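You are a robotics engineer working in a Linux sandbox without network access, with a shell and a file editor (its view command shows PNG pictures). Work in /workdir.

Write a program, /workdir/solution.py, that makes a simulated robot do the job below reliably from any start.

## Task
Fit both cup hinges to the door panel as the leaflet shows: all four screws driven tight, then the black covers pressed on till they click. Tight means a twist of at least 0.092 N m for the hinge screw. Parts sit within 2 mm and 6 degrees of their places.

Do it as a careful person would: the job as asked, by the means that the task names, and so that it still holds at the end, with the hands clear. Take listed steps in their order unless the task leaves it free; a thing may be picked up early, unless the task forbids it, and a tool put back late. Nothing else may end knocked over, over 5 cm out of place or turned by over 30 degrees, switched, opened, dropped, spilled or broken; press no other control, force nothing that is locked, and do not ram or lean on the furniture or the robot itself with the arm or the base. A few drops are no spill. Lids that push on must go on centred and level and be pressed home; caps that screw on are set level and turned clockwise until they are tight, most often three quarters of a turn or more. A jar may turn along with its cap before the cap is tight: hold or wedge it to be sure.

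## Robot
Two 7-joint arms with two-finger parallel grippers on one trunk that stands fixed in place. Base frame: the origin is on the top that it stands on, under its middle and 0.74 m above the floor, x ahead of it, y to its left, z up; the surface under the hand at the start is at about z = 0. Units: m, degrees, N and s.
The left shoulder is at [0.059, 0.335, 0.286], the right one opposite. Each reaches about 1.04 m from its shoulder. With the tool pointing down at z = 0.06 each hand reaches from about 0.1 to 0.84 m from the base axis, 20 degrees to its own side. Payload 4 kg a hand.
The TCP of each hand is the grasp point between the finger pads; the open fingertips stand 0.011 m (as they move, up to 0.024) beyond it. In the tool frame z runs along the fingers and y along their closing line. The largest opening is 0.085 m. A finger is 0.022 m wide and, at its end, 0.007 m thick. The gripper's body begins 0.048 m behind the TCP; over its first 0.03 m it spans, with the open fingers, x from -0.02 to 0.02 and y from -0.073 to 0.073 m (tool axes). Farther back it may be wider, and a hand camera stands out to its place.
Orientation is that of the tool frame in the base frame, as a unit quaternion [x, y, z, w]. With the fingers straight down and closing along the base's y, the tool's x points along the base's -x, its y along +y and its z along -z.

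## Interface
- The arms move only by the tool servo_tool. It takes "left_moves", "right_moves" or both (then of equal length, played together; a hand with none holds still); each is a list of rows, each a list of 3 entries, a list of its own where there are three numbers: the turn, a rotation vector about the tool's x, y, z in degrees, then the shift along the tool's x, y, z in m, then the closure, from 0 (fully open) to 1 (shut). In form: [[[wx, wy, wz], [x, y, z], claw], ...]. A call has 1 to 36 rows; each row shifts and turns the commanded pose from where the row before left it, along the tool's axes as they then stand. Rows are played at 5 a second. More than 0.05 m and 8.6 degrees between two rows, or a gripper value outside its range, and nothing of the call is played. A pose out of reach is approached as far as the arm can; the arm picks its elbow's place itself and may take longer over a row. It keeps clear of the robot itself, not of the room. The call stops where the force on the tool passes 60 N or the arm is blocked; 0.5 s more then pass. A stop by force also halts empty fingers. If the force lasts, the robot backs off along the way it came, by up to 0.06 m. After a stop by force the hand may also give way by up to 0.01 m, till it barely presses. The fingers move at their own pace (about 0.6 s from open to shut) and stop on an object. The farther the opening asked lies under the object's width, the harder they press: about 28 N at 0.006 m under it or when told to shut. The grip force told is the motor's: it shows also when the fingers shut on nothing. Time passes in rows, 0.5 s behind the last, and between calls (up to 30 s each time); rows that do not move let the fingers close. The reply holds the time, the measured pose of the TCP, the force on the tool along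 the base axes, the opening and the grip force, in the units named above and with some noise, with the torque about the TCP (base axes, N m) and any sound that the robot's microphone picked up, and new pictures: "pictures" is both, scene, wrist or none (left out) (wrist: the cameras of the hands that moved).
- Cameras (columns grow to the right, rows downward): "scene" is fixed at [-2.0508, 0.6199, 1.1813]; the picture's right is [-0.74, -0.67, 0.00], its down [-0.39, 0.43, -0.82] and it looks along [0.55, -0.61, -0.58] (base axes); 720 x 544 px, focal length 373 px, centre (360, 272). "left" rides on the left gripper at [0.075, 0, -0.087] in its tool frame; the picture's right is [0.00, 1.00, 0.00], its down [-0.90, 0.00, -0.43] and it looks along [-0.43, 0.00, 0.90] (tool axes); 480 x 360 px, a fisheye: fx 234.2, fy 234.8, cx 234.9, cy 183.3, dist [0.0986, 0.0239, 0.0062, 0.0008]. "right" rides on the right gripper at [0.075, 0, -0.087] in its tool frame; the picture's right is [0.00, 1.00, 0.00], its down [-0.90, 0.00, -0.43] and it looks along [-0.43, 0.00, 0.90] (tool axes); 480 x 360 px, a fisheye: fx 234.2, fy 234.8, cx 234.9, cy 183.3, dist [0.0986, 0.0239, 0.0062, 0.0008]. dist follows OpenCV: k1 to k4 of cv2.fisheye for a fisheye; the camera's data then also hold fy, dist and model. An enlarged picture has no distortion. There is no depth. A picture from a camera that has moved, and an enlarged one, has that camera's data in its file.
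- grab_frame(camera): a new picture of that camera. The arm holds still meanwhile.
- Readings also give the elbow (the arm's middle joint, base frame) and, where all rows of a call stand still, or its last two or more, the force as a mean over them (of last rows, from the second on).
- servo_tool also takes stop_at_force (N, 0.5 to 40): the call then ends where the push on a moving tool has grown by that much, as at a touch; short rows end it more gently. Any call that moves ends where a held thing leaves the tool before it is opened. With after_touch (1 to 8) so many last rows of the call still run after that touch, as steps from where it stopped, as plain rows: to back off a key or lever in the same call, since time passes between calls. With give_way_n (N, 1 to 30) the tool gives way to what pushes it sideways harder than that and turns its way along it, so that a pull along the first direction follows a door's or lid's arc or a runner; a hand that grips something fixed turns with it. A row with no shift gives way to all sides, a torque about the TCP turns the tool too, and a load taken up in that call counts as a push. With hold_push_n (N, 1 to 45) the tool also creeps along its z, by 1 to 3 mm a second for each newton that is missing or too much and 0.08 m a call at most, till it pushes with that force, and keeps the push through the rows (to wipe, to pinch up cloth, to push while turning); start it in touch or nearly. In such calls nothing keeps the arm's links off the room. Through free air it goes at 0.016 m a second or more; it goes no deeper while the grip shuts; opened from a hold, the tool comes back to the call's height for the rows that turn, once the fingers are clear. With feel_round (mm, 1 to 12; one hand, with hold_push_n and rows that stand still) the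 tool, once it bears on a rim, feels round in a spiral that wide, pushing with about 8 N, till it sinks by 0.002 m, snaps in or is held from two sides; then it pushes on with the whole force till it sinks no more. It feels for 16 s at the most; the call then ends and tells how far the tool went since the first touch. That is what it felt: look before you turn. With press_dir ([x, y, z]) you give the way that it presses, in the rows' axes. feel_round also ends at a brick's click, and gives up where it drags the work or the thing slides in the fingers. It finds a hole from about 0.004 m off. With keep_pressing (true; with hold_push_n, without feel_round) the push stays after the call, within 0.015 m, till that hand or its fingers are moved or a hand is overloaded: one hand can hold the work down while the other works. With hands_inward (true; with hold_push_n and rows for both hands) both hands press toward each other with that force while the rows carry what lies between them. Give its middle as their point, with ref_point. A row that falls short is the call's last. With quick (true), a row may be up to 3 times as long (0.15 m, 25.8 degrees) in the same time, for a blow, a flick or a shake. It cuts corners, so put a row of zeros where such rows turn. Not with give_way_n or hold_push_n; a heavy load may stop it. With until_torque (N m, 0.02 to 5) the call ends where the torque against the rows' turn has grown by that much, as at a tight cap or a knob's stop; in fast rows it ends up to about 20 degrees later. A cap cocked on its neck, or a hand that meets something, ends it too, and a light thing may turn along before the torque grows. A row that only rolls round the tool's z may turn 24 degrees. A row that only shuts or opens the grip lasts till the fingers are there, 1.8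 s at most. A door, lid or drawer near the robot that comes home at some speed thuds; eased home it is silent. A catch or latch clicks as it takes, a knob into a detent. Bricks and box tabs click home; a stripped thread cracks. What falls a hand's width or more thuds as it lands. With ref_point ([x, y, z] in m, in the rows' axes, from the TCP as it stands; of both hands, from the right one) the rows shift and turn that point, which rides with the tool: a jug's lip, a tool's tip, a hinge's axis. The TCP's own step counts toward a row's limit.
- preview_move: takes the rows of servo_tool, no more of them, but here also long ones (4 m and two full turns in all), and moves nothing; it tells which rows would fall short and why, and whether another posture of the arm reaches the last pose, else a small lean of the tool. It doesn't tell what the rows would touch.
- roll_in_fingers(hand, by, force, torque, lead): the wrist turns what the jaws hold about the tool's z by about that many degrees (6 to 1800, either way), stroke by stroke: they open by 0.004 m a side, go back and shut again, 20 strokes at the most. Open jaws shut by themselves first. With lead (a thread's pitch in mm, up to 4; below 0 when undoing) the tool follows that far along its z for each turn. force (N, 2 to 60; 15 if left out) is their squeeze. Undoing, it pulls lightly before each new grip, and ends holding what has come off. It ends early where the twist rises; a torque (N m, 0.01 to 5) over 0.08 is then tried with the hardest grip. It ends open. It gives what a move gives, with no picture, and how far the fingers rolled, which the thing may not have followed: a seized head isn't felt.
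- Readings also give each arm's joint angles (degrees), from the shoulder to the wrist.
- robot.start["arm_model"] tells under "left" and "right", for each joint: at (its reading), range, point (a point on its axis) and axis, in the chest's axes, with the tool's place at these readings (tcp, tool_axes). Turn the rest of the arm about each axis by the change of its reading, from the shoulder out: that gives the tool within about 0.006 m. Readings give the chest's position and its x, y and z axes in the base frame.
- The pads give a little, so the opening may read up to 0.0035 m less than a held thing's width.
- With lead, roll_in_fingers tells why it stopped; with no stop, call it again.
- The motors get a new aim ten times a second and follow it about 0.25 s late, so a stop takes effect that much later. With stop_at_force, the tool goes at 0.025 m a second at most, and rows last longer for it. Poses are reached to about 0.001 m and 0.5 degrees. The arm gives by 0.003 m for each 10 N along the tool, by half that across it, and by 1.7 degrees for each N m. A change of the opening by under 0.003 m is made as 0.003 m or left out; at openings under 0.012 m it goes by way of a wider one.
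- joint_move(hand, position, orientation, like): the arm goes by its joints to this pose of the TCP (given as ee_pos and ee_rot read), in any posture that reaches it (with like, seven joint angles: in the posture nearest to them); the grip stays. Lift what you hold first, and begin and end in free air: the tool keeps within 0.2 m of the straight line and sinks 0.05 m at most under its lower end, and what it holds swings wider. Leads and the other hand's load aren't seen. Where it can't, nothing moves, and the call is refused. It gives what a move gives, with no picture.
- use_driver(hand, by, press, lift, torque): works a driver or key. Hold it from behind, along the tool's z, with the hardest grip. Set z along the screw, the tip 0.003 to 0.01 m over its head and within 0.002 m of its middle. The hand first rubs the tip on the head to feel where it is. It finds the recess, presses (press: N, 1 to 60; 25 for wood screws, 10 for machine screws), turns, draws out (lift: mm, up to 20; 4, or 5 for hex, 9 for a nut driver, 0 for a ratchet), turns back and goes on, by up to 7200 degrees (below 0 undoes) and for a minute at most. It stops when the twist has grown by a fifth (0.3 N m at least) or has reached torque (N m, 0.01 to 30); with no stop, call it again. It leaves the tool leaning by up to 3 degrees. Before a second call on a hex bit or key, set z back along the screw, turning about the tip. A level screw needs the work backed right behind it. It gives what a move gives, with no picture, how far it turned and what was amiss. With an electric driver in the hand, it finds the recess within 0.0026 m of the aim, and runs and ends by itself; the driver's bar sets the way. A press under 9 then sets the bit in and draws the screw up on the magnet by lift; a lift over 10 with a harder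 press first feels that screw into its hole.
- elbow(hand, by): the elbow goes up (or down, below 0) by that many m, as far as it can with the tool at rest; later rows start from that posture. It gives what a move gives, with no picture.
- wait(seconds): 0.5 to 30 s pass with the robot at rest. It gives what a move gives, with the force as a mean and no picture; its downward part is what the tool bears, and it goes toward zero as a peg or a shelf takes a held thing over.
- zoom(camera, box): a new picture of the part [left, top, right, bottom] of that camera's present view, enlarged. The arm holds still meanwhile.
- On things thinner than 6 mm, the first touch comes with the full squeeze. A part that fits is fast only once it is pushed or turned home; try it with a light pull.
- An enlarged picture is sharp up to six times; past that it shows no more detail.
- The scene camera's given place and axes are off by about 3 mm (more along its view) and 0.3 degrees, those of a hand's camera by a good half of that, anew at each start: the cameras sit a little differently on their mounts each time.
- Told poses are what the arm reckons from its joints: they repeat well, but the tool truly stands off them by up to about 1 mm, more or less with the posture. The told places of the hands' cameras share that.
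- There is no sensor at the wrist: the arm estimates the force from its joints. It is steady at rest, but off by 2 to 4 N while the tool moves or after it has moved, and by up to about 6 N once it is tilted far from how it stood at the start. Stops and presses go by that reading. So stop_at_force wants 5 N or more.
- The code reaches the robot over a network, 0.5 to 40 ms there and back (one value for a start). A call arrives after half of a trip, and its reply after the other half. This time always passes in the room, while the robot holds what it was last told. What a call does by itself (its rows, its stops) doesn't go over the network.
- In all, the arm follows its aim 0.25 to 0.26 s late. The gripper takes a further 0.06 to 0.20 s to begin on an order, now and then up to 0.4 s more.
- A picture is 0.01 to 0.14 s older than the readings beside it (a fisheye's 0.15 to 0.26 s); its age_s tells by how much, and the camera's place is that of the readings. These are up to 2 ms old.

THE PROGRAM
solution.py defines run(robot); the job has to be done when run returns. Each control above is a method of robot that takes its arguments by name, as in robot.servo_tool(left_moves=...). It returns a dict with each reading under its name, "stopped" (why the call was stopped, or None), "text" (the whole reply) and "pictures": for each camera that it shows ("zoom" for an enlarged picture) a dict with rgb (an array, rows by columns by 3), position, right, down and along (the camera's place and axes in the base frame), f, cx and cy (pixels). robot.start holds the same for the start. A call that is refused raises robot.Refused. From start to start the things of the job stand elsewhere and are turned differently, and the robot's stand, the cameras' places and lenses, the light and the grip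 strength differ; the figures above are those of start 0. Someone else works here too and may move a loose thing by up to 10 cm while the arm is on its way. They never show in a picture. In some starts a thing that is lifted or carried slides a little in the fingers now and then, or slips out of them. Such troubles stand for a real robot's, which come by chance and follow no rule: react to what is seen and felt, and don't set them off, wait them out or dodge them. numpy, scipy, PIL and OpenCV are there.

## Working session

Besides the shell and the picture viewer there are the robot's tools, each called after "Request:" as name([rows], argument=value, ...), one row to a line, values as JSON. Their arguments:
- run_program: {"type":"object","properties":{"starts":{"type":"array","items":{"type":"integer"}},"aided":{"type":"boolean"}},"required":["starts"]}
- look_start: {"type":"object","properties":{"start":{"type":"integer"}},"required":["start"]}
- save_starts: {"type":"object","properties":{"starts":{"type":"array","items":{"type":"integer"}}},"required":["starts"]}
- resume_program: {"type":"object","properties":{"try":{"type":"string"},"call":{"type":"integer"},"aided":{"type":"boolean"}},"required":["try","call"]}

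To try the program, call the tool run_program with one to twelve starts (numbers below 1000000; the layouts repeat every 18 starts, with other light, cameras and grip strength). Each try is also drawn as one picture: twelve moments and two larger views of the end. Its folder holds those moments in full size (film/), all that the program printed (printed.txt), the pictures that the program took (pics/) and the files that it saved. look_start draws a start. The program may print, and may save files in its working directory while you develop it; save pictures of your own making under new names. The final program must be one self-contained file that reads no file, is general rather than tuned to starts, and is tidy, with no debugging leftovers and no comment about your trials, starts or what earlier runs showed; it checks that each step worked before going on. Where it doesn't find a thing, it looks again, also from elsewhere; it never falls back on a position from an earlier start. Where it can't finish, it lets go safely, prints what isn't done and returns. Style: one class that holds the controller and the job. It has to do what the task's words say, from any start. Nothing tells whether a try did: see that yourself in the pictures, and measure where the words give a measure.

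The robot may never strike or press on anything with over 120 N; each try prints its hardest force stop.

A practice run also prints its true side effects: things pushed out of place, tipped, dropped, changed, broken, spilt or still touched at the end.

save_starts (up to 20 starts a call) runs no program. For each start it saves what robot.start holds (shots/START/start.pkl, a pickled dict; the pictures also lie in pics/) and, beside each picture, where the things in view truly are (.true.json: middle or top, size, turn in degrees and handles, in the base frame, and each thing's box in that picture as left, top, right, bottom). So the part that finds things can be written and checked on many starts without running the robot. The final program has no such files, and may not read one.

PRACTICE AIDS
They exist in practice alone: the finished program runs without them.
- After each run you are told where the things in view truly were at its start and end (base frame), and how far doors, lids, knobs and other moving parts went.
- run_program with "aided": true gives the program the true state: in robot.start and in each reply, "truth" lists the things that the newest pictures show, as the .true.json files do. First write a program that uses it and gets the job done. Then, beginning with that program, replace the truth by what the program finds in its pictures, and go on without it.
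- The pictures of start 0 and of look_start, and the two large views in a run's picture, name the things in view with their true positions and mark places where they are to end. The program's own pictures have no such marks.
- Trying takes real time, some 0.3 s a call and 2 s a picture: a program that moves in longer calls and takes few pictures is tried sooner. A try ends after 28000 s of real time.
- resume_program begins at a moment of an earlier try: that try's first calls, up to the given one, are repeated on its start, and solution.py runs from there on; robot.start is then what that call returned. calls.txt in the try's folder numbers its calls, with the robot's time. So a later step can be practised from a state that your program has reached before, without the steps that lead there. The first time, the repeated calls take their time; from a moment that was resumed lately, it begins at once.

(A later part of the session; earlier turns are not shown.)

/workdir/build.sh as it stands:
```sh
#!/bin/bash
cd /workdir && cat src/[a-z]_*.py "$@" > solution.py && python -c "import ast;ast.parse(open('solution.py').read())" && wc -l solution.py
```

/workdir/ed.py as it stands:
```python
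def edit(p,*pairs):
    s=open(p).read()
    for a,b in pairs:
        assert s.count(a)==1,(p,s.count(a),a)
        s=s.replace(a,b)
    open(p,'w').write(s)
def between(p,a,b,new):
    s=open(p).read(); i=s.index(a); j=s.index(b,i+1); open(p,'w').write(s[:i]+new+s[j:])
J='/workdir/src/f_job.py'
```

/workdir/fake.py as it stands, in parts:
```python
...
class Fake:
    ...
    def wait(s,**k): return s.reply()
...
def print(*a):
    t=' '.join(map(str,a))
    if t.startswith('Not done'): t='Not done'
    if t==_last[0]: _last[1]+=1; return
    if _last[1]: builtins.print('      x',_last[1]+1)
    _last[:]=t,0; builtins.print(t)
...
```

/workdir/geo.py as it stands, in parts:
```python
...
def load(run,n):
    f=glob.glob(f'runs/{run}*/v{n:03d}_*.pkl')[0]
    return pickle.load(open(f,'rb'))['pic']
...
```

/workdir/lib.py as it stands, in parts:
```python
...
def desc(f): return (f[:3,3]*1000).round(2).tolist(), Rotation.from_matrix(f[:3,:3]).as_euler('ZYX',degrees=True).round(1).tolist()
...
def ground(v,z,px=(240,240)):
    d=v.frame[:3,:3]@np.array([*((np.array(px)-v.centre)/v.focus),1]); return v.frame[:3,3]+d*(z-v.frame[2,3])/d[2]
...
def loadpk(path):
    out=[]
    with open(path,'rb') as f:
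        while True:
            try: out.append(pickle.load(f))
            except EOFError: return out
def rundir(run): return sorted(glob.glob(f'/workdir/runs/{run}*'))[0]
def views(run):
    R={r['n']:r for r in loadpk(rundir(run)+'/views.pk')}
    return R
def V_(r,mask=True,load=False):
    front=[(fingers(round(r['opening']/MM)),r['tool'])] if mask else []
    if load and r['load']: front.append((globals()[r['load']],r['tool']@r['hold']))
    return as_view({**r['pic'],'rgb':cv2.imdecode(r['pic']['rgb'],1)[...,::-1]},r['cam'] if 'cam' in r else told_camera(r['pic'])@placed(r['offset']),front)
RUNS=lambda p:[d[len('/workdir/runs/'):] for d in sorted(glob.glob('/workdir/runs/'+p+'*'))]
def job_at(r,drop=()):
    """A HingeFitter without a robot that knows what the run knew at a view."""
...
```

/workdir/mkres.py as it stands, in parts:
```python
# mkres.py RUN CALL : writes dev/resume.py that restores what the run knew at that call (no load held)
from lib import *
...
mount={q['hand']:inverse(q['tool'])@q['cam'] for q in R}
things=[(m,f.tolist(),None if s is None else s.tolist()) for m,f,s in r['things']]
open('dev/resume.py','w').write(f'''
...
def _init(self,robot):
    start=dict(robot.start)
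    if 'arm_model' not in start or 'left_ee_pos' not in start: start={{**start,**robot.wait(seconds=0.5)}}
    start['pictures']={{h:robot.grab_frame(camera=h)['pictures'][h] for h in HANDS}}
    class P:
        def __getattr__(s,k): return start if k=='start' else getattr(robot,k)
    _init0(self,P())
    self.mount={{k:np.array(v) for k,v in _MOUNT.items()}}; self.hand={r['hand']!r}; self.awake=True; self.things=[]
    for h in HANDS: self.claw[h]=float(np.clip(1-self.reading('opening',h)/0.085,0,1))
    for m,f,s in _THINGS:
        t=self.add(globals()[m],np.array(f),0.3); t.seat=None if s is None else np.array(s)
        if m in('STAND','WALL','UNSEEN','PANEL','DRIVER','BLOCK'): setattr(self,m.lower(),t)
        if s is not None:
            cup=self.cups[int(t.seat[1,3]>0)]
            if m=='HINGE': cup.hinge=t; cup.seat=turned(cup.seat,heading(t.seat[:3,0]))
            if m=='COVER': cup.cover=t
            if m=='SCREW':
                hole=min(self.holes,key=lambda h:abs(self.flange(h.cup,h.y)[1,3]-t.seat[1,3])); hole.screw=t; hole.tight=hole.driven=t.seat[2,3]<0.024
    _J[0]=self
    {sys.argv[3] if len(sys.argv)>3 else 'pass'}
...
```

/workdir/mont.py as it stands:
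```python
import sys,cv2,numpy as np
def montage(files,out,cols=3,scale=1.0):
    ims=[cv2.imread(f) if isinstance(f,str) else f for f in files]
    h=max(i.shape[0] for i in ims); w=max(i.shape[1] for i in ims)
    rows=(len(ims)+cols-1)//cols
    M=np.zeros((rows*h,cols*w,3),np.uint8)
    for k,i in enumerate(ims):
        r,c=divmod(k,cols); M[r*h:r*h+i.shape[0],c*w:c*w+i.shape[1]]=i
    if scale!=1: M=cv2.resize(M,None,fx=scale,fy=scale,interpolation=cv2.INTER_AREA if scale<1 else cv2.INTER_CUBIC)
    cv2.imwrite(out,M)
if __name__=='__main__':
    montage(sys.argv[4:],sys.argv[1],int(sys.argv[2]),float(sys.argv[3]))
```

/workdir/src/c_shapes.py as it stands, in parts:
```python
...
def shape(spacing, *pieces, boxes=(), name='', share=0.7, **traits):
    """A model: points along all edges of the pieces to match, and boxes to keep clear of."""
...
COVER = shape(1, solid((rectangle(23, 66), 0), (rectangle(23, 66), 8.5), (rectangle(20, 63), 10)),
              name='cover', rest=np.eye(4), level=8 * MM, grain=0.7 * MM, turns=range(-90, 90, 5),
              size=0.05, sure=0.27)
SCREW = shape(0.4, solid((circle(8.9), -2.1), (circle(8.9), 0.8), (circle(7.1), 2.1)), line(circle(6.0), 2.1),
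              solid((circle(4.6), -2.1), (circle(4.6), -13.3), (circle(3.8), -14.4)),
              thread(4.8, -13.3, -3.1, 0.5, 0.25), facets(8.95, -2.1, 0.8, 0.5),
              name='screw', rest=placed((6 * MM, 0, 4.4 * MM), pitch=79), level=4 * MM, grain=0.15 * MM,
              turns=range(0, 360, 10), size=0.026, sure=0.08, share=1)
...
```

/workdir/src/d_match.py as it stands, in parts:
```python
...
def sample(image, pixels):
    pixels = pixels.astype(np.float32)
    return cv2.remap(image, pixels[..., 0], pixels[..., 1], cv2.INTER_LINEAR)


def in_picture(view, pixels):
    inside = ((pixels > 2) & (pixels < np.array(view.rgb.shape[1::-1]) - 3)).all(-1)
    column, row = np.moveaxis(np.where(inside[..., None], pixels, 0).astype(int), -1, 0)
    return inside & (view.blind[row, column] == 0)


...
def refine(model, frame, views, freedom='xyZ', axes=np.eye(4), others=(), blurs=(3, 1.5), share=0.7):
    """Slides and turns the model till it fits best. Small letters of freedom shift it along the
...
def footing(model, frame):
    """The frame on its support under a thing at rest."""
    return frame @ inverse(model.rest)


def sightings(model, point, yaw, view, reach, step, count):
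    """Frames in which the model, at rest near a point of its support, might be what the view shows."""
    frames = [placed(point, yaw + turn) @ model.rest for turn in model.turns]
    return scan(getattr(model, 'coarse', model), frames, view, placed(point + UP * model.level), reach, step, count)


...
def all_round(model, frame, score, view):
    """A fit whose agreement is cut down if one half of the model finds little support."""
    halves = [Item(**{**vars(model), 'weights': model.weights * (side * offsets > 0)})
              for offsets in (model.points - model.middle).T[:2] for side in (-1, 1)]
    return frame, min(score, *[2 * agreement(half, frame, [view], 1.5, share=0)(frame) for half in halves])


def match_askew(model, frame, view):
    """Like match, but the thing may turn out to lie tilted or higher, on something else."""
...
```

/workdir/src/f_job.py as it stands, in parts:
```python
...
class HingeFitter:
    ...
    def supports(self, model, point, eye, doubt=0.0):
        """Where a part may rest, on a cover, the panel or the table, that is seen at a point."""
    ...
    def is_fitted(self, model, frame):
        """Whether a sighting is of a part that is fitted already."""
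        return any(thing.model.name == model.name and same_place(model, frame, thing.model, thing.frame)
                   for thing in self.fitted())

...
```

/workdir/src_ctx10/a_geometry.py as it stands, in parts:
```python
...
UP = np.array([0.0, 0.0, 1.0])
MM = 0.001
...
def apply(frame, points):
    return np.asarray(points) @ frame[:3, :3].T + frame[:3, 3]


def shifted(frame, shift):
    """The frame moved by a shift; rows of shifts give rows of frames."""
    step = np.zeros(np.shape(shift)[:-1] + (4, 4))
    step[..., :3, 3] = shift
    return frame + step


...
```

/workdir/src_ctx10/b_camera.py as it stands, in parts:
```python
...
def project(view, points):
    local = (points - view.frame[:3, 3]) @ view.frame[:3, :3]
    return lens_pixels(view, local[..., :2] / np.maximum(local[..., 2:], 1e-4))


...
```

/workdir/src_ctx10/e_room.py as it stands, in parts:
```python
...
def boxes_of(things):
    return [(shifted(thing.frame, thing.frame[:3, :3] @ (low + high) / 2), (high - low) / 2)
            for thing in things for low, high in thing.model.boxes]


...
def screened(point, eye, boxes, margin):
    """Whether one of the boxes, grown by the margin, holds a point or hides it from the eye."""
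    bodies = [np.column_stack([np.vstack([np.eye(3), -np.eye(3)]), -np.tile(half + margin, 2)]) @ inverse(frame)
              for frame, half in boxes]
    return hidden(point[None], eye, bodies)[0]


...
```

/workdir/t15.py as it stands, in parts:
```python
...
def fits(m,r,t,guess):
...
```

```bash
cd /workdir && grep -n "cover slipped" -B4 -A40 runs/037_start111/log.txt | cut -c1-200 | head -70; grep -n "slipped" -B2 -A22 runs/037_start123/log.txt | cut -c1-160 | grep -A22 "c38[0-9]" | head -40
```

```text
1054-1457.2 c839     hold True (-0.2 0.0 19.6|-0.0 0.0 180.0) off (-0.2 0.0 -0.1|0.0 0.0 0.0) open 0.0659 grip 33.8
1055-1457.2 c839  >> bring r
1056-1457.2 c839     choose 2 finite 2 -> ('right', np.float64(3.21), ['(458.5 143.5 112.9|-8 0)']) 0.4s
1057-1461.4 c842     * servo_tool stop: stopped in row 10 (right hand): the held thing left the tool; the commanded pose is now th heard: thud turned None (378.5 98.1 138.0|-141 -0) F [-0.5, -3.1, 0.9
1058:1462.6 c843  !! TROUBLE in travel : the cover slipped out of the fingers
1059-1462.6 c843  > fit_cover r the left hinge
1060-1462.6 c843  >> fetch r cover
1061-1462.6 c843  >>> search r
1062-1466.1 c844     feel False (378.7 98.3 187.3|-141 -0) F [-2.2, -0.7, 0.4] load None
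1063-1466.1 c844  >>>> look_at r
1064-1466.1 c844     choose 89 finite 89 -> ('right', np.float64(0.32), ['(377.3 36.7 317.4|-90 8)']) 0.0s
1065-1468.7 c846     at r (377.3 37.4 317.6|-90 8) J [24, 24, -34, 79, 9, 74, 34]
1066-1470.7 c853  >>>> find_parts r
1067-1470.7 c853      thing PANEL (391.0 67.4 0.3|-8.3 0.0 0.0) 1.0  
1068-1470.7 c853      thing DRIVER (430.6 281.3 6.0|-0.1 0.0 0.0) 1.0  
1069-1470.7 c853      thing BLOCK (430.6 281.3 0.0|-0.1 0.0 0.0) 1.0  
1070-1470.7 c853      thing HINGE (480.0 140.3 6.8|-8.5 0.0 0.0) 1.0  fitted
1071-1470.7 c853      thing HINGE (455.3 -27.9 6.8|-8.1 0.0 0.0) 1.0  fitted
1072-1470.7 c853      thing COVER (445.9 -26.6 18.3|-8.1 0.0 0.0) 1.0  fitted
1073-1470.7 c853      thing SCREW (442.7 -48.9 22.0|-8.1 0.0 0.0) 1.0  fitted
1074-1470.7 c853      thing SCREW (467.3 119.4 22.0|-8.5 0.0 0.0) 1.0  fitted
1075-1470.7 c853      thing SCREW (449.1 -4.3 22.0|-8.1 0.0 0.0) 1.0  fitted
1076-1470.7 c853      thing SCREW (473.9 163.9 22.0|-8.5 0.0 0.0) 1.0  fitted
1077-1470.7 c853      thing COVER (449.4 -25.1 18.3|-8.5 0.0 0.0) 0.29  
1078-1470.7 c853      thing SCREW (290.2 18.7 22.7|0.0 79.0 0.0) 0.05 ? 
1079-1470.7 c853      thing SCREW (290.8 61.5 4.4|0.0 79.0 0.0) 0.05 ? 
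1080-1470.7 c853      thing SCREW (439.6 -52.7 32.7|0.0 79.0 0.0) 0.06 ? 
1081-1470.7 c853      thing SCREW (537.8 157.5 4.4|0.0 79.0 0.0) 0.08 ? 
1082-1470.7 c853      thing SCREW (306.5 30.2 22.7|0.0 79.0 0.0) 0.08 ? 
1083-1475.5 c854     * elbow stop:  heard: None turned None (377.2 36.6 317.1|-90 8) F [0.9, -1.1, -0.4] T [0.1, 0.04, 0.03] open 0.085
1084-1475.5 c854     choose 0 finite 0 -> None 0.0s
1085-1475.5 c854     choose 0 finite 0 -> None 0.0s
1086-1475.5 c854  !! TROUBLE in fetch : no way to take the cover was found
1087-1475.5 c854  > fit_cover r the left hinge
1088-1475.5 c854  >> fetch r cover
1089-1475.5 c854  >>> look_at r
1090-1475.5 c854     choose 319 finite 319 -> ('right', np.float64(0.57), ['(471.6 -65.5 82.2|-60 17)']) 0.2s
1091-1482.5 c856     at r (471.6 -64.4 82.3|-60 17) J [5, 45, -28, 94, 3, 46, 93]
1092-1482.5 c856  >>> locate r 
1093-1482.5 c857     view 178 [('panel', 392, 69, 9, -99.0, 0), ('hinge', 482, 141, 44, -99.0, 0), ('hinge', 456, -27, 44, -98.0, 0), ('screw', 443, -48, 15, 151.0, 0), ('cover', 275, 51, 18, -61.0, 2
1094-1482.5 c857     fit v178 match_askew COVER (447.0 -25.2 18.3|-8.3 0.0 0.0) 0.56 from (449.4 -25.1 18.3|-8.5 0.0 0.0)
1095-1482.5 c857     choose 0 finite 0 -> None 0.0s
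1096-1482.5 c857     choose 0 finite 0 -> None 0.0s
1097-1482.5 c857  !! TROUBLE in fetch : no way to take the cover was found
1098-1482.5 c857  > fit_cover r the left hinge
450- 662.1 c380     choose 1 finite 1 -> ('left', np.float64(1.01), ['(296.9 7.9 73.6|150 0)']) 0.1s
451- 667.0 c383     * servo_tool stop: stopped in row 17 (left hand): the held thing left the tool; the commanded pose is now the heard: None turned None (295.9
452: 668.1 c384  !! TROUBLE in travel : the screw slipped out of the fingers
453- 668.1 c384  > stand_screw l the left screw of the left hinge
454- 668.1 c384  >> fetch l screw
455- 668.1 c384  >>> search l
456- 671.6 c385     feel False (296.3 8.9 130.1|150 0) F [0.2, -0.7, -1.5] load None
457- 671.6 c385  >>>> look_at l
458- 671.6 c385     choose 88 finite 88 -> ('left', np.float64(0.44), ['(233.9 8.1 314.5|-180 8)']) 0.0s
459- 675.7 c388     at l (234.0 7.6 315.2|-180 8) J [89, 6, 24, 100, 5, 72, -67]
460- 677.4 c395  >>>> find_parts l
461- 677.4 c395      thing PANEL (338.1 105.6 0.1|5.2 0.0 0.0) 1.0  
462- 677.4 c395      thing DRIVER (380.6 331.0 6.0|0.0 0.0 0.0) 1.0  
463- 677.4 c395      thing BLOCK (380.6 331.0 0.0|0.0 0.0 0.0) 1.0  
464- 677.4 c395      thing HINGE (422.4 27.9 6.6|5.5 3.0 0.0) 1.0  fitted
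465- 677.4 c395      thing HINGE (407.0 197.2 6.6|5.0 3.0 -0.0) 1.0  fitted
466- 677.4 c395      thing COVER (72.6 67.1 0.0|-16.9 0.0 0.0) 0.39  
467- 677.4 c395      thing COVER (140.3 -17.6 0.0|-91.2 0.0 0.0) 0.54  
468- 677.4 c395      thing SCREW (60.2 43.6 14.4|0.0 79.0 0.0) 0.06 ? 
469- 677.4 c395      thing SCREW (97.5 94.2 4.4|0.0 79.0 0.0) 0.05 ? 
470- 677.4 c395      thing SCREW (76.5 100.7 4.4|0.0 79.0 0.0) 0.05 ? 
471- 677.4 c395      thing SCREW (231.0 247.2 4.4|0.0 79.0 0.0) 0.05 ? 
472- 677.4 c395      thing SCREW (410.0 49.1 32.9|5.5 0.0 0.0) 1.0  fitted
473- 677.4 c395      thing SCREW (398.8 173.7 32.9|5.0 0.0 0.0) 1.0  fitted
474- 677.4 c395      thing SCREW (253.0 -49.8 4.4|0.0 79.0 0.0) 0.06 ? 
```

```bash
cd /workdir && python - <<'E'
from ed import *
edit('mkres.py',("    if 'arm_model' not in start or 'left_ee_pos' not in start: start={{**start,**robot.wait(seconds=0.5)}}\n","    start.setdefault('arm_model',{ARM!r})\n"),
("things=[(m,","ARM=json.loads(json.dumps(pickle.load(open(f'shots/{int(sys.argv[1].split(\"start\")[1])%18}/start.pkl','rb'))['arm_model'],default=lambda a:a.tolist()))\nthings=[(m,"))
s=open('mkres.py').read(); i=s.index('_LENS='); j=s.index('_init0='); open('mkres.py','w').write(s[:i]+s[j:])
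E
python mkres.py 037_start111 843 "[self.miss(t,self.tool()[:3,3]) for t in self.loose(COVER)]" && ./build.sh dev/log.py dev/resume.py; sed -n 840,846p runs/037_start111/calls.txt | cut -c1-120
```

```text
[('SCREW_BLOCK', ([194.51, 63.28, 0.0], [0.0, 0.0, 0.0]), False), ('HINGE', ([479.97, 140.26, 6.77], [-8.5, 0.0, 0.0]), True), ('HINGE', ([455.33, -27.94, 6.77], [-8.1, 0.0, 0.0]), True), ('COVER', ([336.55, 75.36, 18.27], [-30.0, 0.0, 0.0]), False), ('COVER', ([445.92, -26.6, 18.27], [-8.1, 0.0, 0.0]), True), ('SCREW', ([442.74, -48.88, 21.97], [-8.1, 0.0, 0.0]), True), ('SCREW', ([467.26, 119.41, 21.97], [-8.5, 0.0, 0.0]), True), ('SCREW', ([449.1, -4.33, 21.97], [-8.1, 0.0, 0.0]), True), ('SCREW', ([473.89, 163.91, 21.97], [-8.5, 0.0, 0.0]), True)] right None 834
1901 solution.py
840 1457.5 s preview_move
841 1458.9 s servo_tool
842 1461.4 s servo_tool
843 1462.6 s wait
844 1466.1 s servo_tool
845 1466.4 s preview_move
846 1468.7 s servo_tool
```

```bash
cd /workdir && python mkres.py 037_start111 843 "[self.miss(t,self.tool()[:3,3]) for t in self.loose(COVER)]; self.claw[self.hand]=1.0; globals().update(TIME_LIMIT=1900)" >/dev/null && ./build.sh dev/log.py dev/resume.py
```

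```text
1901 solution.py
```

Request:
resume_program(try="037_start111", call=843, aided=true)

```text
start 111: the program ran to its end; ended at 1918 s after 313 calls; force stops 0; side effects: none; picture: runs/038_start111/film.png
truly, at the start (base frame, m): laminated door panel middle [0.391, 0.069, 0.009], turned -99.0 degrees; cup hinge middle [0.209, -0.101, 0.038], turned 69.0 degrees; cup hinge middle [0.531, -0.186, 0.038], turned -11.0 degrees; hinge screw middle [0.253, -0.166, 0.003], turned 67.0 degrees; hinge screw middle [0.14, 0.162, 0.003], turned 138.0 degrees; hinge screw middle [0.131, 0.045, 0.004], turned -82.0 degrees; hinge screw middle [0.295, 0.269, 0.004], turned 50.0 degrees; hinge cover middle [0.082, 0.077, 0.005], turned -77.0 degrees; hinge cover middle [0.201, -0.223, 0.005], turned -124.0 degrees; electric cross screwdriver middle [0.43, 0.282, 0.159], turned 0.0 degrees; way bar (green end pushed in: it drives in; red: o middle [0.43, 0.277, 0.108], slid to 0.005 (shut -0.005, open 0.005); electric cross screwdriver shaft middle [0.43, 0.283, 0.055], turned to -0.0 degrees (shut 0.0, open 360.0); tool block middle [0.43, 0.283, 0.035], turned 0.0 degrees; plywood drawer bottom middle [0.472, -0.37, 0.084], turned -90.0 degrees; door hinges leaflet middle [0.629, 0.065, 0.133], turned -90.0 degrees; long divider middle [0.439, -0.37, 0.032], turned -90.0 degrees
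truly, at the end (base frame, m): laminated door panel middle [0.392, 0.069, 0.009], turned -99.0 degrees; cup hinge middle [0.482, 0.141, 0.044], turned -99.0 degrees; cup hinge middle [0.456, -0.027, 0.044], turned -98.0 degrees; hinge cover middle [0.275, 0.051, 0.017], turned -61.0 degrees; hinge cover middle [0.447, -0.026, 0.023], turned -98.0 degrees; oak drawer front middle [0.239, -0.615, 0.031], turned -90.0 degrees; left drawer side middle [0.381, -0.78, 0.031], turned -92.0 degrees; short divider middle [0.295, -0.37, 0.032], turned -90.0 degrees; short divider middle [0.331, -0.37, 0.032], turned -90.0 degrees; short divider middle [0.367, -0.37, 0.032], turned -90.0 degrees; plywood drawer bottom middle [0.472, -0.37, 0.084], turned -90.0 degrees; electric cross screwdriver middle [0.431, 0.282, 0.159], turned 0.0 degrees; long divider middle [0.403, -0.37, 0.032], turned -90.0 degrees; cross screwdriver middle [0.35, 0.363, 0.015], turned 0.0 degrees; divider rack middle [0.385, -0.37, 0.013], turned -90.0 degrees; long divider middle [0.439, -0.37, 0.032], turned -90.0 degrees
truly, parts that move: way bar (green end pushed in: it drives in; red: o slides from -5 (shut) to 5 (open) mm: 5 at the start, 5 to 5 on the way, 5 at the end; electric cross screwdriver shaft turns from 0 (shut) to 360 (open) degrees: -0 at the start, -7467.2 to -0 on the way, -7467.2 at the end
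Trying to press the cover on the left hinge: no way to take the cover was found.
Trying to press the cover on the left hinge: no way to bring the cover was found.
Trying to press the cover on the left hinge: no way to bring the cover was found.
Trying to press the cover on the left hinge: no way to bring the cover was found.
Trying to put the load aside: no way to bring the cover was found.
Trying to press the cover on the left hinge: no way to take the cover was found.
Trying to press the cover on the left hinge: no way to take the cover was found.
Trying to press the cover on the left hinge: no loose cover was found.
Trying to press the cover on the left hinge: no way to take the cover was found.
Not done: press the cover on the left hinge.
sim 1917.5 real 2051 calls [311, 177]
```

```bash
cd /workdir && grep -v "SCREW\|fitted\|PANEL (\|DRIVER (\|BLOCK (" runs/038_start111/log.txt | cut -c1-190 | sed -n 1,110p
```

```text
1462.6 c0    > fit_cover r the left hinge
1462.6 c0    >> fetch r cover
1462.6 c0    >>> search r
1466.2 c1       feel False (379.0 98.4 187.2|-141 -0) F [-1.4, -1.2, 1.4] load None
1466.2 c1    >>>> look_at r
1466.2 c1       choose 89 finite 89 -> ('right', np.float64(0.26), ['(316.9 99.1 317.4|-180 8)']) 0.1s
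1468.6 c3       at r (316.4 98.8 317.9|-180 8) J [58, 24, -8, 75, 11, 78, -67]
1470.4 c10   >>>> find_parts r
1470.4 c10       thing COVER (273.2 49.8 0.0|24.9 0.0 0.0) 0.24  
1470.4 c10      choose 0 finite 0 -> None 0.0s
1470.4 c10      choose 0 finite 0 -> None 0.0s
1470.4 c10   !! TROUBLE in fetch : no way to take the cover was found
1470.4 c10   > fit_cover r the left hinge
1470.4 c10   >> fetch r cover
1470.4 c10   >>> look_at r
1470.4 c10      choose 283 finite 283 -> ('right', np.float64(0.73), ['(251.0 90.2 64.0|120 17)']) 0.3s
1482.8 c13      at r (250.6 90.2 64.3|120 17) J [78, 45, 8, 90, 8, 57, -137]
1482.8 c13   >>> locate r 
1482.8 c14      view 7 [('panel', 392, 69, 9, -99.0, 0), ('hinge', 482, 141, 44, -99.0, 0), ('hinge', 456, -27, 44, -98.0, 0), ('screw', 476, 165, 15, -149.0, 0), ('cover', 275, 51, 18, -61.
1482.8 c14      fit v7 match_askew COVER (277.1 51.3 11.9|33.0 -19.4 -9.1) 0.39 from (273.2 49.8 0.0|24.9 0.0 0.0)
1482.8 c14      choose 0 finite 0 -> None 0.0s
1482.8 c14      choose 3603 finite 3603 -> ('right', np.float64(3.59), ['(267.1 48.9 71.2|-150 -0)', '(335.2 77.7 80.0|120 -20)']) 0.4s
1482.8 c14   >>> take r 
1495.2 c17      at r (267.1 48.7 71.1|-150 -0) J [52, 40, -22, 102, 27, 49, -59]
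1495.2 c17   >>>> locate r 
1495.2 c18      view 8 [('panel', 392, 69, 9, -99.0, 0), ('hinge', 482, 141, 44, -99.0, 0), ('hinge', 456, -27, 44, -98.0, 0), ('screw', 476, 165, 15, -149.0, 0), ('cover', 275, 51, 18, -61.
1495.2 c18      fit v8 match_askew COVER (277.9 51.0 13.9|35.4 -19.9 -17.4) 0.58 from (277.1 51.3 11.9|33.0 -19.4 -9.1)
1501.5 c20      feel False (266.2 50.9 34.3|-150 1) F [-1.1, -1.2, 1.1] load None
1504.1 c22      shut to 0.0659 (266.0 50.9 31.8|-151 1)
1506.3 c23      hold True (10.1 0.0 18.9|0.0 20.0 180.0) off (0.3 -0.0 0.4|-0.0 0.0 -0.0) open 0.0659 grip 34.4
1506.3 c23   >>> set_down r
1506.3 c23   >>>> bring r
1506.3 c23      choose 1 finite 1 -> None 0.1s
1506.3 c23      choose 1 finite 1 -> None 0.1s
1506.3 c23   !! TROUBLE in bring : no way to bring the cover was found
1506.3 c23   > fit_cover r the left hinge
1506.3 c23   >> put_aside r
1506.3 c23   >>> set_down r
1506.3 c23   >>>> bring r
1506.3 c23      choose 70 finite 70 -> None 6.6s
1506.3 c23      choose 70 finite 70 -> None 7.0s
1506.3 c23   !! TROUBLE in bring : no way to bring the cover was found
1506.3 c23   > fit_cover r the left hinge
1506.3 c23   >> put_aside r
1506.3 c23   >>> set_down r
1506.3 c23   >>>> bring r
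1506.3 c23      choose 70 finite 70 -> None 7.3s
1506.3 c23      choose 70 finite 70 -> None 8.3s
1506.3 c23   !! TROUBLE in bring : no way to bring the cover was found
1506.3 c23   > start_afresh r
1506.3 c23   >> put_aside r
1506.3 c23   >>> set_down r
1506.3 c23   >>>> bring r
1506.3 c23      choose 70 finite 70 -> None 8.7s
1506.3 c23      choose 70 finite 70 -> None 7.4s
1506.3 c23   !! TROUBLE in bring : no way to bring the cover was found
1506.3 c23   >> let_go r
1539.3 c24      * servo_tool stop: stopped in row 13 (right hand): the force on the tool changed by as much as was asked; the heard: None turned None (266.3 50.8 31.7|-151 1) F [-1.2, -2.4, 
1540.5 c25      feel True (266.3 50.8 31.7|-151 1) F [-1.2, -2.2, 1.4] load (278.0 51.2 13.7|35.1 -19.9 -17.4)
1540.5 c25   >>> release r
1545.8 c27   >> park r
1554.4 c30      at r (264.2 -630.0 350.4|125 -0) J [-39, 7, 19, 91, -2, 82, 4]
1554.4 c30   > fit_cover r the left hinge
1554.4 c30   >> fetch r cover
1554.4 c30   >>> search r
1554.4 c30   >>>> look_at r
1554.4 c30      choose 86 finite 86 -> ('right', np.float64(1.36), ['(204.8 52.3 317.4|-180 8)']) 0.3s
1562.6 c33      at r (205.4 52.1 318.0|-180 8) J [50, 15, -33, 90, 17, 76, -86]
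1563.8 c40   >>>> find_parts r
1563.8 c40       thing COVER (324.0 193.9 18.3|-9.0 0.0 0.0) 0.18  
1568.7 c41      * elbow stop:  heard: None turned None (205.4 52.1 318.0|-180 8) F [-1.3, -1.2, 1.2] T [0.11, -0.1, -0.03] open 0.085
1568.7 c41      choose 8 finite 8 -> ('right', np.float64(4.37), ['(324.0 193.9 77.8|171 0)', '(458.7 143.4 112.8|-8 0)']) 0.8s
1568.7 c41   >>> take r 
1572.8 c43      at r (324.5 193.4 77.9|171 0) J [50, 53, -26, 72, 24, 60, -88]
1572.8 c43   >>>> locate r 
1572.8 c44      view 15 [('panel', 392, 69, 9, -99.0, 0), ('hinge', 482, 141, 44, -99.0, 0), ('hinge', 456, -27, 44, -98.0, 0), ('screw', 476, 165, 15, -149.0, 0), ('screw', 469, 120, 15, 15
1572.8 c44      fit v15 match_askew COVER (327.5 195.0 18.3|-8.7 0.0 0.0) 0.16 from (324.0 193.9 18.3|-9.0 0.0 0.0)
1572.8 c44   !! FALSE from locate
1572.8 c44   !! FALSE from take
1572.8 c44   >>> search r
1578.1 c45      feel False (324.2 193.9 127.3|171 0) F [-1.9, -3.1, 2.1] load None
1578.1 c45   >>>> look_at r
1578.1 c45      choose 83 finite 83 -> ('right', np.float64(1.07), ['(323.1 132.6 317.4|-90 8)']) 0.2s
1583.6 c48      at r (323.8 132.6 317.7|-90 8) J [28, 36, -57, 70, 28, 80, 9]
1583.6 c54   >>>> find_parts r
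1583.6 c54       thing COVER (302.5 206.1 0.0|-8.9 0.0 0.0) 0.09 ? 
1589.4 c55      * elbow stop:  heard: None turned None (323.9 132.3 317.4|-90 8) F [-0.8, -2.5, 1.5] T [0.29, -0.21, -0.18] open 0.085
1589.4 c55      choose 0 finite 0 -> None 0.0s
1589.4 c55      choose 274 finite 274 -> ('right', np.float64(6.98), ['(299.8 206.5 61.7|-9 20)', '(349.6 167.1 80.0|-90 20)']) 0.4s
1589.4 c55   >>> take r 
1596.2 c57      at r (299.1 205.9 61.2|-9 20) J [42, 62, -34, 62, 12, 68, 104]
1596.2 c57   >>>> locate r 
1596.2 c58      view 22 [('panel', 392, 69, 9, -99.0, 0), ('hinge', 482, 141, 44, -99.0, 0), ('hinge', 456, -27, 44, -98.0, 0), ('cover', 275, 51, 17, -61.0, 25), ('cover', 447, -26, 23, -98
1596.2 c58      fit v22 match_askew COVER (300.1 200.9 10.5|-7.3 34.0 2.1) 0.14 from (302.5 206.1 0.0|-8.9 0.0 0.0)
1596.2 c58   !! FALSE from locate
1596.2 c58   !! FALSE from take
1596.2 c58   >>> search r
1601.2 c59      feel False (299.6 206.5 111.7|-9 20) F [-0.7, -2.4, 0.7] load None
1601.2 c59   >>>> look_at r
1603.2 c60      * elbow stop:  heard: None turned None (299.6 206.3 111.8|-9 20) F [-1.3, -2.8, -0.1] T [0.19, -0.29, -0.21] open 0.085
1603.2 c60      choose 74 finite 74 -> ('right', np.float64(1.34), ['(453.0 123.6 317.4|-90 8)']) 0.3s
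1606.7 c62      at r (451.9 123.7 317.9|-90 8) J [57, 38, 26, 54, -22, 86, 54]
1606.7 c68   >>>> look_at r
1606.7 c68      choose 87 finite 87 -> ('right', np.float64(1.26), ['(153.0 59.0 297.7|-90 20)']) 0.3s
1611.0 c70      at r (153.0 59.3 297.1|-90 20) J [87, 1, 16, 111, -8, 49, 23]
1611.0 c76   >>>> look_at r
1611.0 c76      choose 91 finite 91 -> ('right', np.float64(0.66), ['(92.6 -134.2 317.4|-180 8)']) 0.0s
1615.2 c78      at r (92.8 -133.7 317.3|-180 8) J [81, -15, -9, 117, 6, 78, -90]
1615.2 c84   >>>> look_at r
1615.2 c84      choose 74 finite 74 -> ('right', np.float64(0.81), ['(392.6 -134.2 317.4|-180 8)']) 0.1s
```

```bash
cd /workdir && cat > t36.py <<'E'
from lib import *
for run in ('038_start111',):
    R=views(run); out=[]
    for r in list(R.values())[:70]:
        if r['ctx'][-1]=='search' and r['pic'].get('dist') is None:
            j=job_at(r,('COVER',)); screens=boxes_of(t for t in j.things if t is not j.panel and t.model is not SCREW)
            M=COVER; v=V_(r); c=ground(v,0,np.array(v.rgb.shape[1::-1])/2); eye=v.frame[:3,3]; row=[]
            for g in sightings(M,c,0,v,0.1,MM,5):
                p=footing(M,g)[:3,3]; g=shifted(g,j.supports(M,p+UP*M.level,eye)[0]-p)
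                f,s=refine(M,g,[v],blurs=(2,1),share=1)
                if s<.1 or screened(f[:3,3]+UP*M.level,eye,screens,-2*MM) or j.is_fitted(M,f): continue
                t=time.time(); a,sa=match_askew(M,f,v); t=time.time()-t
                true=np.linalg.norm(f[:2,3]-[.275,.051])<.015
                row.append(('T' if true else 'f',round(float(s),2),round(float(all_round(M,f,s,v)[1]),2),round(float(sa),2),round(t,1))+((desc(a),) if true else ()))
            if row: print(r['n'],row)
E
python t36.py
```

```text
2 [('T', 0.24, 0.24, 0.5, 1.4, ([280.22, 50.22, 16.71], [36.3, -20.9, -18.7])), ('f', 0.18, 0.16, 0.23, 1.1)]
5 [('f', 0.17, 0.11, 0.24, 1.4), ('f', 0.16, 0.08, 0.14, 1.0)]
6 [('f', 0.14, 0.05, 0.07, 1.2), ('f', 0.13, -0.0, 0.11, 0.9), ('f', 0.14, 0.04, 0.08, 0.8), ('f', 0.14, 0.06, 0.12, 0.8), ('f', 0.14, 0.05, 0.1, 0.8)]
10 [('f', 0.2, 0.01, 0.05, 1.0), ('f', 0.13, 0.03, 0.31, 0.9), ('T', 0.12, 0.12, 0.28, 1.1, ([273.83, 48.51, 0.0], [29.2, 0.0, 0.0]))]
11 [('T', 0.2, 0.2, 0.33, 1.5, ([276.95, 49.25, 60.11], [41.8, -27.5, -26.9])), ('f', 0.13, 0.08, 0.11, 1.1), ('f', 0.2, 0.1, 0.11, 1.0), ('f', 0.29, 0.13, 0.2, 1.2), ('f', 0.14, 0.06, 0.22, 1.2)]
12 [('f', 0.31, 0.18, 0.3, 1.5), ('T', 0.15, 0.15, 0.31, 1.4, ([273.68, 49.98, 14.22], [29.5, 2.1, 1.0])), ('f', 0.23, 0.1, 0.1, 2.2)]
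13 [('f', 0.2, 0.05, 0.03, 2.4), ('f', 0.18, 0.03, 0.06, 2.3)]
14 [('T', 0.21, 0.21, 0.34, 1.7, ([273.41, 52.66, 62.76], [29.6, -3.8, 24.3]))]
17 [('T', 0.19, 0.19, 0.5, 1.5, ([279.34, 52.32, 13.6], [35.6, -19.2, -18.7])), ('T', 0.18, 0.18, 0.5, 1.4, ([279.43, 52.36, 13.93], [36.0, -19.3, -19.3]))]
18 [('f', 0.12, 0.03, 0.07, 1.5), ('f', 0.12, 0.12, 0.07, 1.2), ('f', 0.14, 0.01, 0.08, 0.9), ('f', 0.15, 0.01, 0.06, 0.8), ('f', 0.14, 0.01, 0.07, 0.8)]
19 [('f', 0.18, 0.05, 0.33, 1.2)]
20 [('f', 0.22, 0.17, 0.34, 1.2), ('f', 0.28, 0.03, 0.28, 1.1)]
21 [('f', 0.24, 0.12, 0.25, 1.7), ('f', 0.2, 0.03, 0.16, 1.1), ('f', 0.17, 0.11, 0.21, 1.2), ('f', 0.26, 0.04, 0.11, 1.2), ('f', 0.15, -0.05, 0.21, 1.3)]
24 [('f', 0.14, 0.06, 0.38, 1.3), ('f', 0.16, 0.04, 0.06, 1.1), ('f', 0.15, 0.03, 0.33, 1.2), ('f', 0.15, 0.06, 0.14, 1.1)]
26 [('f', 0.18, 0.01, 0.03, 1.6), ('f', 0.18, 0.02, 0.03, 1.1)]
27 [('f', 0.2, 0.14, 0.24, 1.8)]
28 [('f', 0.19, 0.19, 0.31, 3.1), ('f', 0.19, 0.19, 0.3, 1.7), ('f', 0.19, 0.19, 0.27, 1.1), ('f', 0.24, 0.04, 0.36, 1.4)]
31 [('T', 0.23, 0.23, 0.41, 1.5, ([278.23, 50.59, 13.99], [33.7, -15.6, -19.1])), ('f', 0.12, 0.06, 0.3, 1.0)]
32 [('f', 0.18, 0.16, 0.23, 1.3), ('f', 0.13, 0.07, 0.4, 1.1), ('f', 0.16, 0.16, 0.25, 1.1)]
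33 [('f', 0.16, 0.03, 0.12, 1.5)]
34 [('f', 0.14, 0.05, 0.34, 1.5)]
36 [('f', 0.11, 0.04, 0.1, 1.3)]
38 [('f', 0.17, 0.12, 0.23, 1.1), ('f', 0.18, 0.14, 0.23, 2.0), ('f', 0.13, 0.01, 0.16, 1.3)]
43 [('f', 0.18, 0.18, 0.25, 1.8), ('f', 0.15, 0.15, 0.25, 2.4)]
44 [('f', 0.3, 0.3, 0.46, 0.7)]
45 [('f', 0.23, 0.14, 0.21, 2.6), ('f', 0.21, 0.11, 0.17, 1.4), ('f', 0.16, 0.06, 0.18, 1.1)]
46 [('f', 0.34, 0.34, 0.38, 1.6), ('f', 0.2, 0.06, 0.19, 1.1), ('f', 0.16, -0.02, 0.17, 1.2), ('f', 0.14, 0.02, 0.05, 1.1), ('f', 0.15, -0.02, -0.01, 1.2)]
49 [('f', 0.25, 0.18, 0.19, 1.3), ('f', 0.17, -0.01, 0.19, 1.0), ('f', 0.19, 0.19, 0.34, 1.1), ('f', 0.16, -0.01, 0.05, 1.2), ('f', 0.17, -0.02, 0.0, 1.1)]
52 [('f', 0.3, 0.21, 0.39, 1.1), ('f', 0.16, -0.01, 0.01, 0.9), ('f', 0.3, 0.21, 0.42, 0.9)]
53 [('f', 0.3, 0.14, 0.39, 0.7), ('f', 0.28, 0.14, 0.39, 0.6), ('f', 0.3, 0.26, 0.36, 1.0)]
56 [('f', 0.29, 0.05, 0.03, 1.7), ('f', 0.29, 0.02, 0.11, 2.0), ('f', 0.29, 0.12, 0.12, 2.0), ('f', 0.29, 0.0, 0.1, 1.0), ('f', 0.28, -0.0, 0.18, 1.7)]
59 [('f', 0.23, 0.22, 0.22, 2.4), ('f', 0.12, 0.08, 0.49, 2.4), ('f', 0.22, 0.07, 0.11, 2.3)]
60 [('f', 0.31, 0.08, 0.13, 1.1), ('f', 0.27, -0.02, 0.2, 0.7), ('f', 0.28, 0.01, 0.12, 0.8), ('f', 0.12, 0.08, 0.5, 0.4)]
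63 [('f', 0.17, 0.04, 0.07, 0.8), ('f', 0.13, -0.0, 0.07, 1.0), ('f', 0.13, -0.03, 0.01, 1.2), ('f', 0.13, -0.03, 0.1, 1.2), ('f', 0.13, -0.02, 0.08, 1.2)]
64 [('f', 0.16, 0.06, 0.07, 0.9), ('f', 0.13, 0.06, 0.25, 0.7), ('f', 0.13, 0.01, 0.07, 1.1), ('f', 0.13, -0.02, -0.0, 1.2)]
66 [('T', 0.19, 0.19, 0.51, 1.6, ([279.12, 51.79, 12.84], [35.0, -21.0, -16.7])), ('f', 0.13, 0.04, 0.08, 1.1), ('f', 0.18, 0.13, 0.16, 1.1)]
67 [('f', 0.18, 0.12, 0.2, 1.5), ('f', 0.15, 0.06, 0.13, 1.2), ('f', 0.15, 0.05, 0.32, 1.1), ('f', 0.13, 0.06, 0.21, 1.1)]
69 [('T', 0.15, 0.15, 0.57, 1.3, ([276.38, 49.24, 12.46], [34.1, -18.5, -16.6])), ('f', 0.19, 0.12, 0.23, 1.8), ('f', 0.13, 0.09, 0.57, 1.9)]
```

```bash
cd /workdir && cat > t37.py <<'E'
from lib import *
inside=np.array([(x,y,10) for x in (-6,-2,2,6) for y in range(-27,28,6)])*MM
def dark(v,f):
    px=project(v,apply(f,inside)); ok=in_picture(v,px)
    c=sample(v.rgb,px[None])[0][ok].astype(float)
    return (np.median(c.max(1)),np.percentile(c.max(1),80),np.median(c.max(1)-c.min(1))) if ok.any() else (255,255,0)
ims=[]
for run in RUNS('037')+RUNS('035')+RUNS('033'):
    R=views(run); row=[]
    for f in loadpk(rundir(run)+'/fits.pk'):
        if f['ctx'][-1]=='locate' and f['model']=='COVER':
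            r=R[f['n']]; v=V_(r); T=[t for t in r['truth'] if t['name']=='hinge cover' and np.linalg.norm(np.array(t['centre'][:2])-f['frame'][:2,3])<.012]
            if T and len(row)<2: row.append(tuple(map(int,dark(v,f['frame'])))+(int(np.median(v.rgb.max(2))),))
            if T and len(row)==1 and len(ims)<24: ims.append(cv2.resize(v.rgb[...,::-1],(200,200)))
    print(run[-3:],row,end='; ')
cv2.imwrite('pics/m1.png',np.vstack([np.hstack(ims[i:i+6]) for i in range(0,24,6)]))
E
python t37.py
```

```text
108 [(82, 92, 8, 175), (62, 64, 6, 116)]; 109 [(62, 69, 2, 127), (111, 145, 5, 198)]; 110 [(64, 67, 2, 154), (66, 68, 2, 135)]; 111 [(66, 68, 7, 144), (50, 52, 5, 111)]; 112 [(92, 113, 5, 177), (70, 79, 5, 170)]; 113 [(75, 81, 5, 99), (42, 46, 5, 118)]; 114 [(85, 89, 3, 214), (76, 78, 3, 171)]; 115 [(205, 217, 29, 175), (70, 78, 5, 152)]; 118 [(91, 93, 6, 178), (76, 81, 11, 254)]; 121 [(61, 64, 3, 145), (62, 64, 3, 130)]; 122 [(63, 66, 6, 161), (79, 85, 8, 184)]; 123 [(202, 229, 18, 175)]; 100 [(74, 79, 2, 147), (130, 164, 7, 203)]; 101 [(200, 214, 22, 204), (86, 88, 9, 190)]; 103 [(89, 95, 5, 173), (176, 193, 9, 239)]; 104 []; 106 [(69, 77, 3, 169), (100, 122, 2, 216)]; 107 [(62, 73, 10, 128), (173, 197, 28, 168)]; t90 [(42, 46, 8, 74), (65, 69, 3, 140)]; t91 [(70, 73, 3, 135), (195, 205, 4, 232)]; t95 [(87, 90, 8, 138), (46, 48, 5, 118)]; t97 [(228, 233, 26, 172), (100, 118, 16, 177)]; t98 [(207, 215, 21, 171), (106, 108, 8, 211)]; t99 [(49, 53, 2, 124), (56, 58, 2, 140)]; t73 []; t74 [(59, 62, 2, 141), (62, 65, 2, 127)]; t75 [(85, 87, 7, 169), (71, 74, 8, 187)]; t76 [(72, 77, 2, 163), (59, 61, 2, 140)]; t77 [(82, 84, 4, 159), (84, 102, 3, 165)]; t78 []; t79 [(113, 122, 2, 134), (58, 67, 2, 183)]; t80 [(90, 94, 3, 181), (93, 122, 3, 228)]; t82 [(74, 77, 6, 161), (72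, 75, 6, 169)]; t84 [(89, 107, 6, 157), (193, 204, 13, 200)]; t85 [(88, 96, 13, 186), (85, 92, 11, 167)]; t87 [(145, 159, 3, 146), (149, 161, 4, 207)]; 
```

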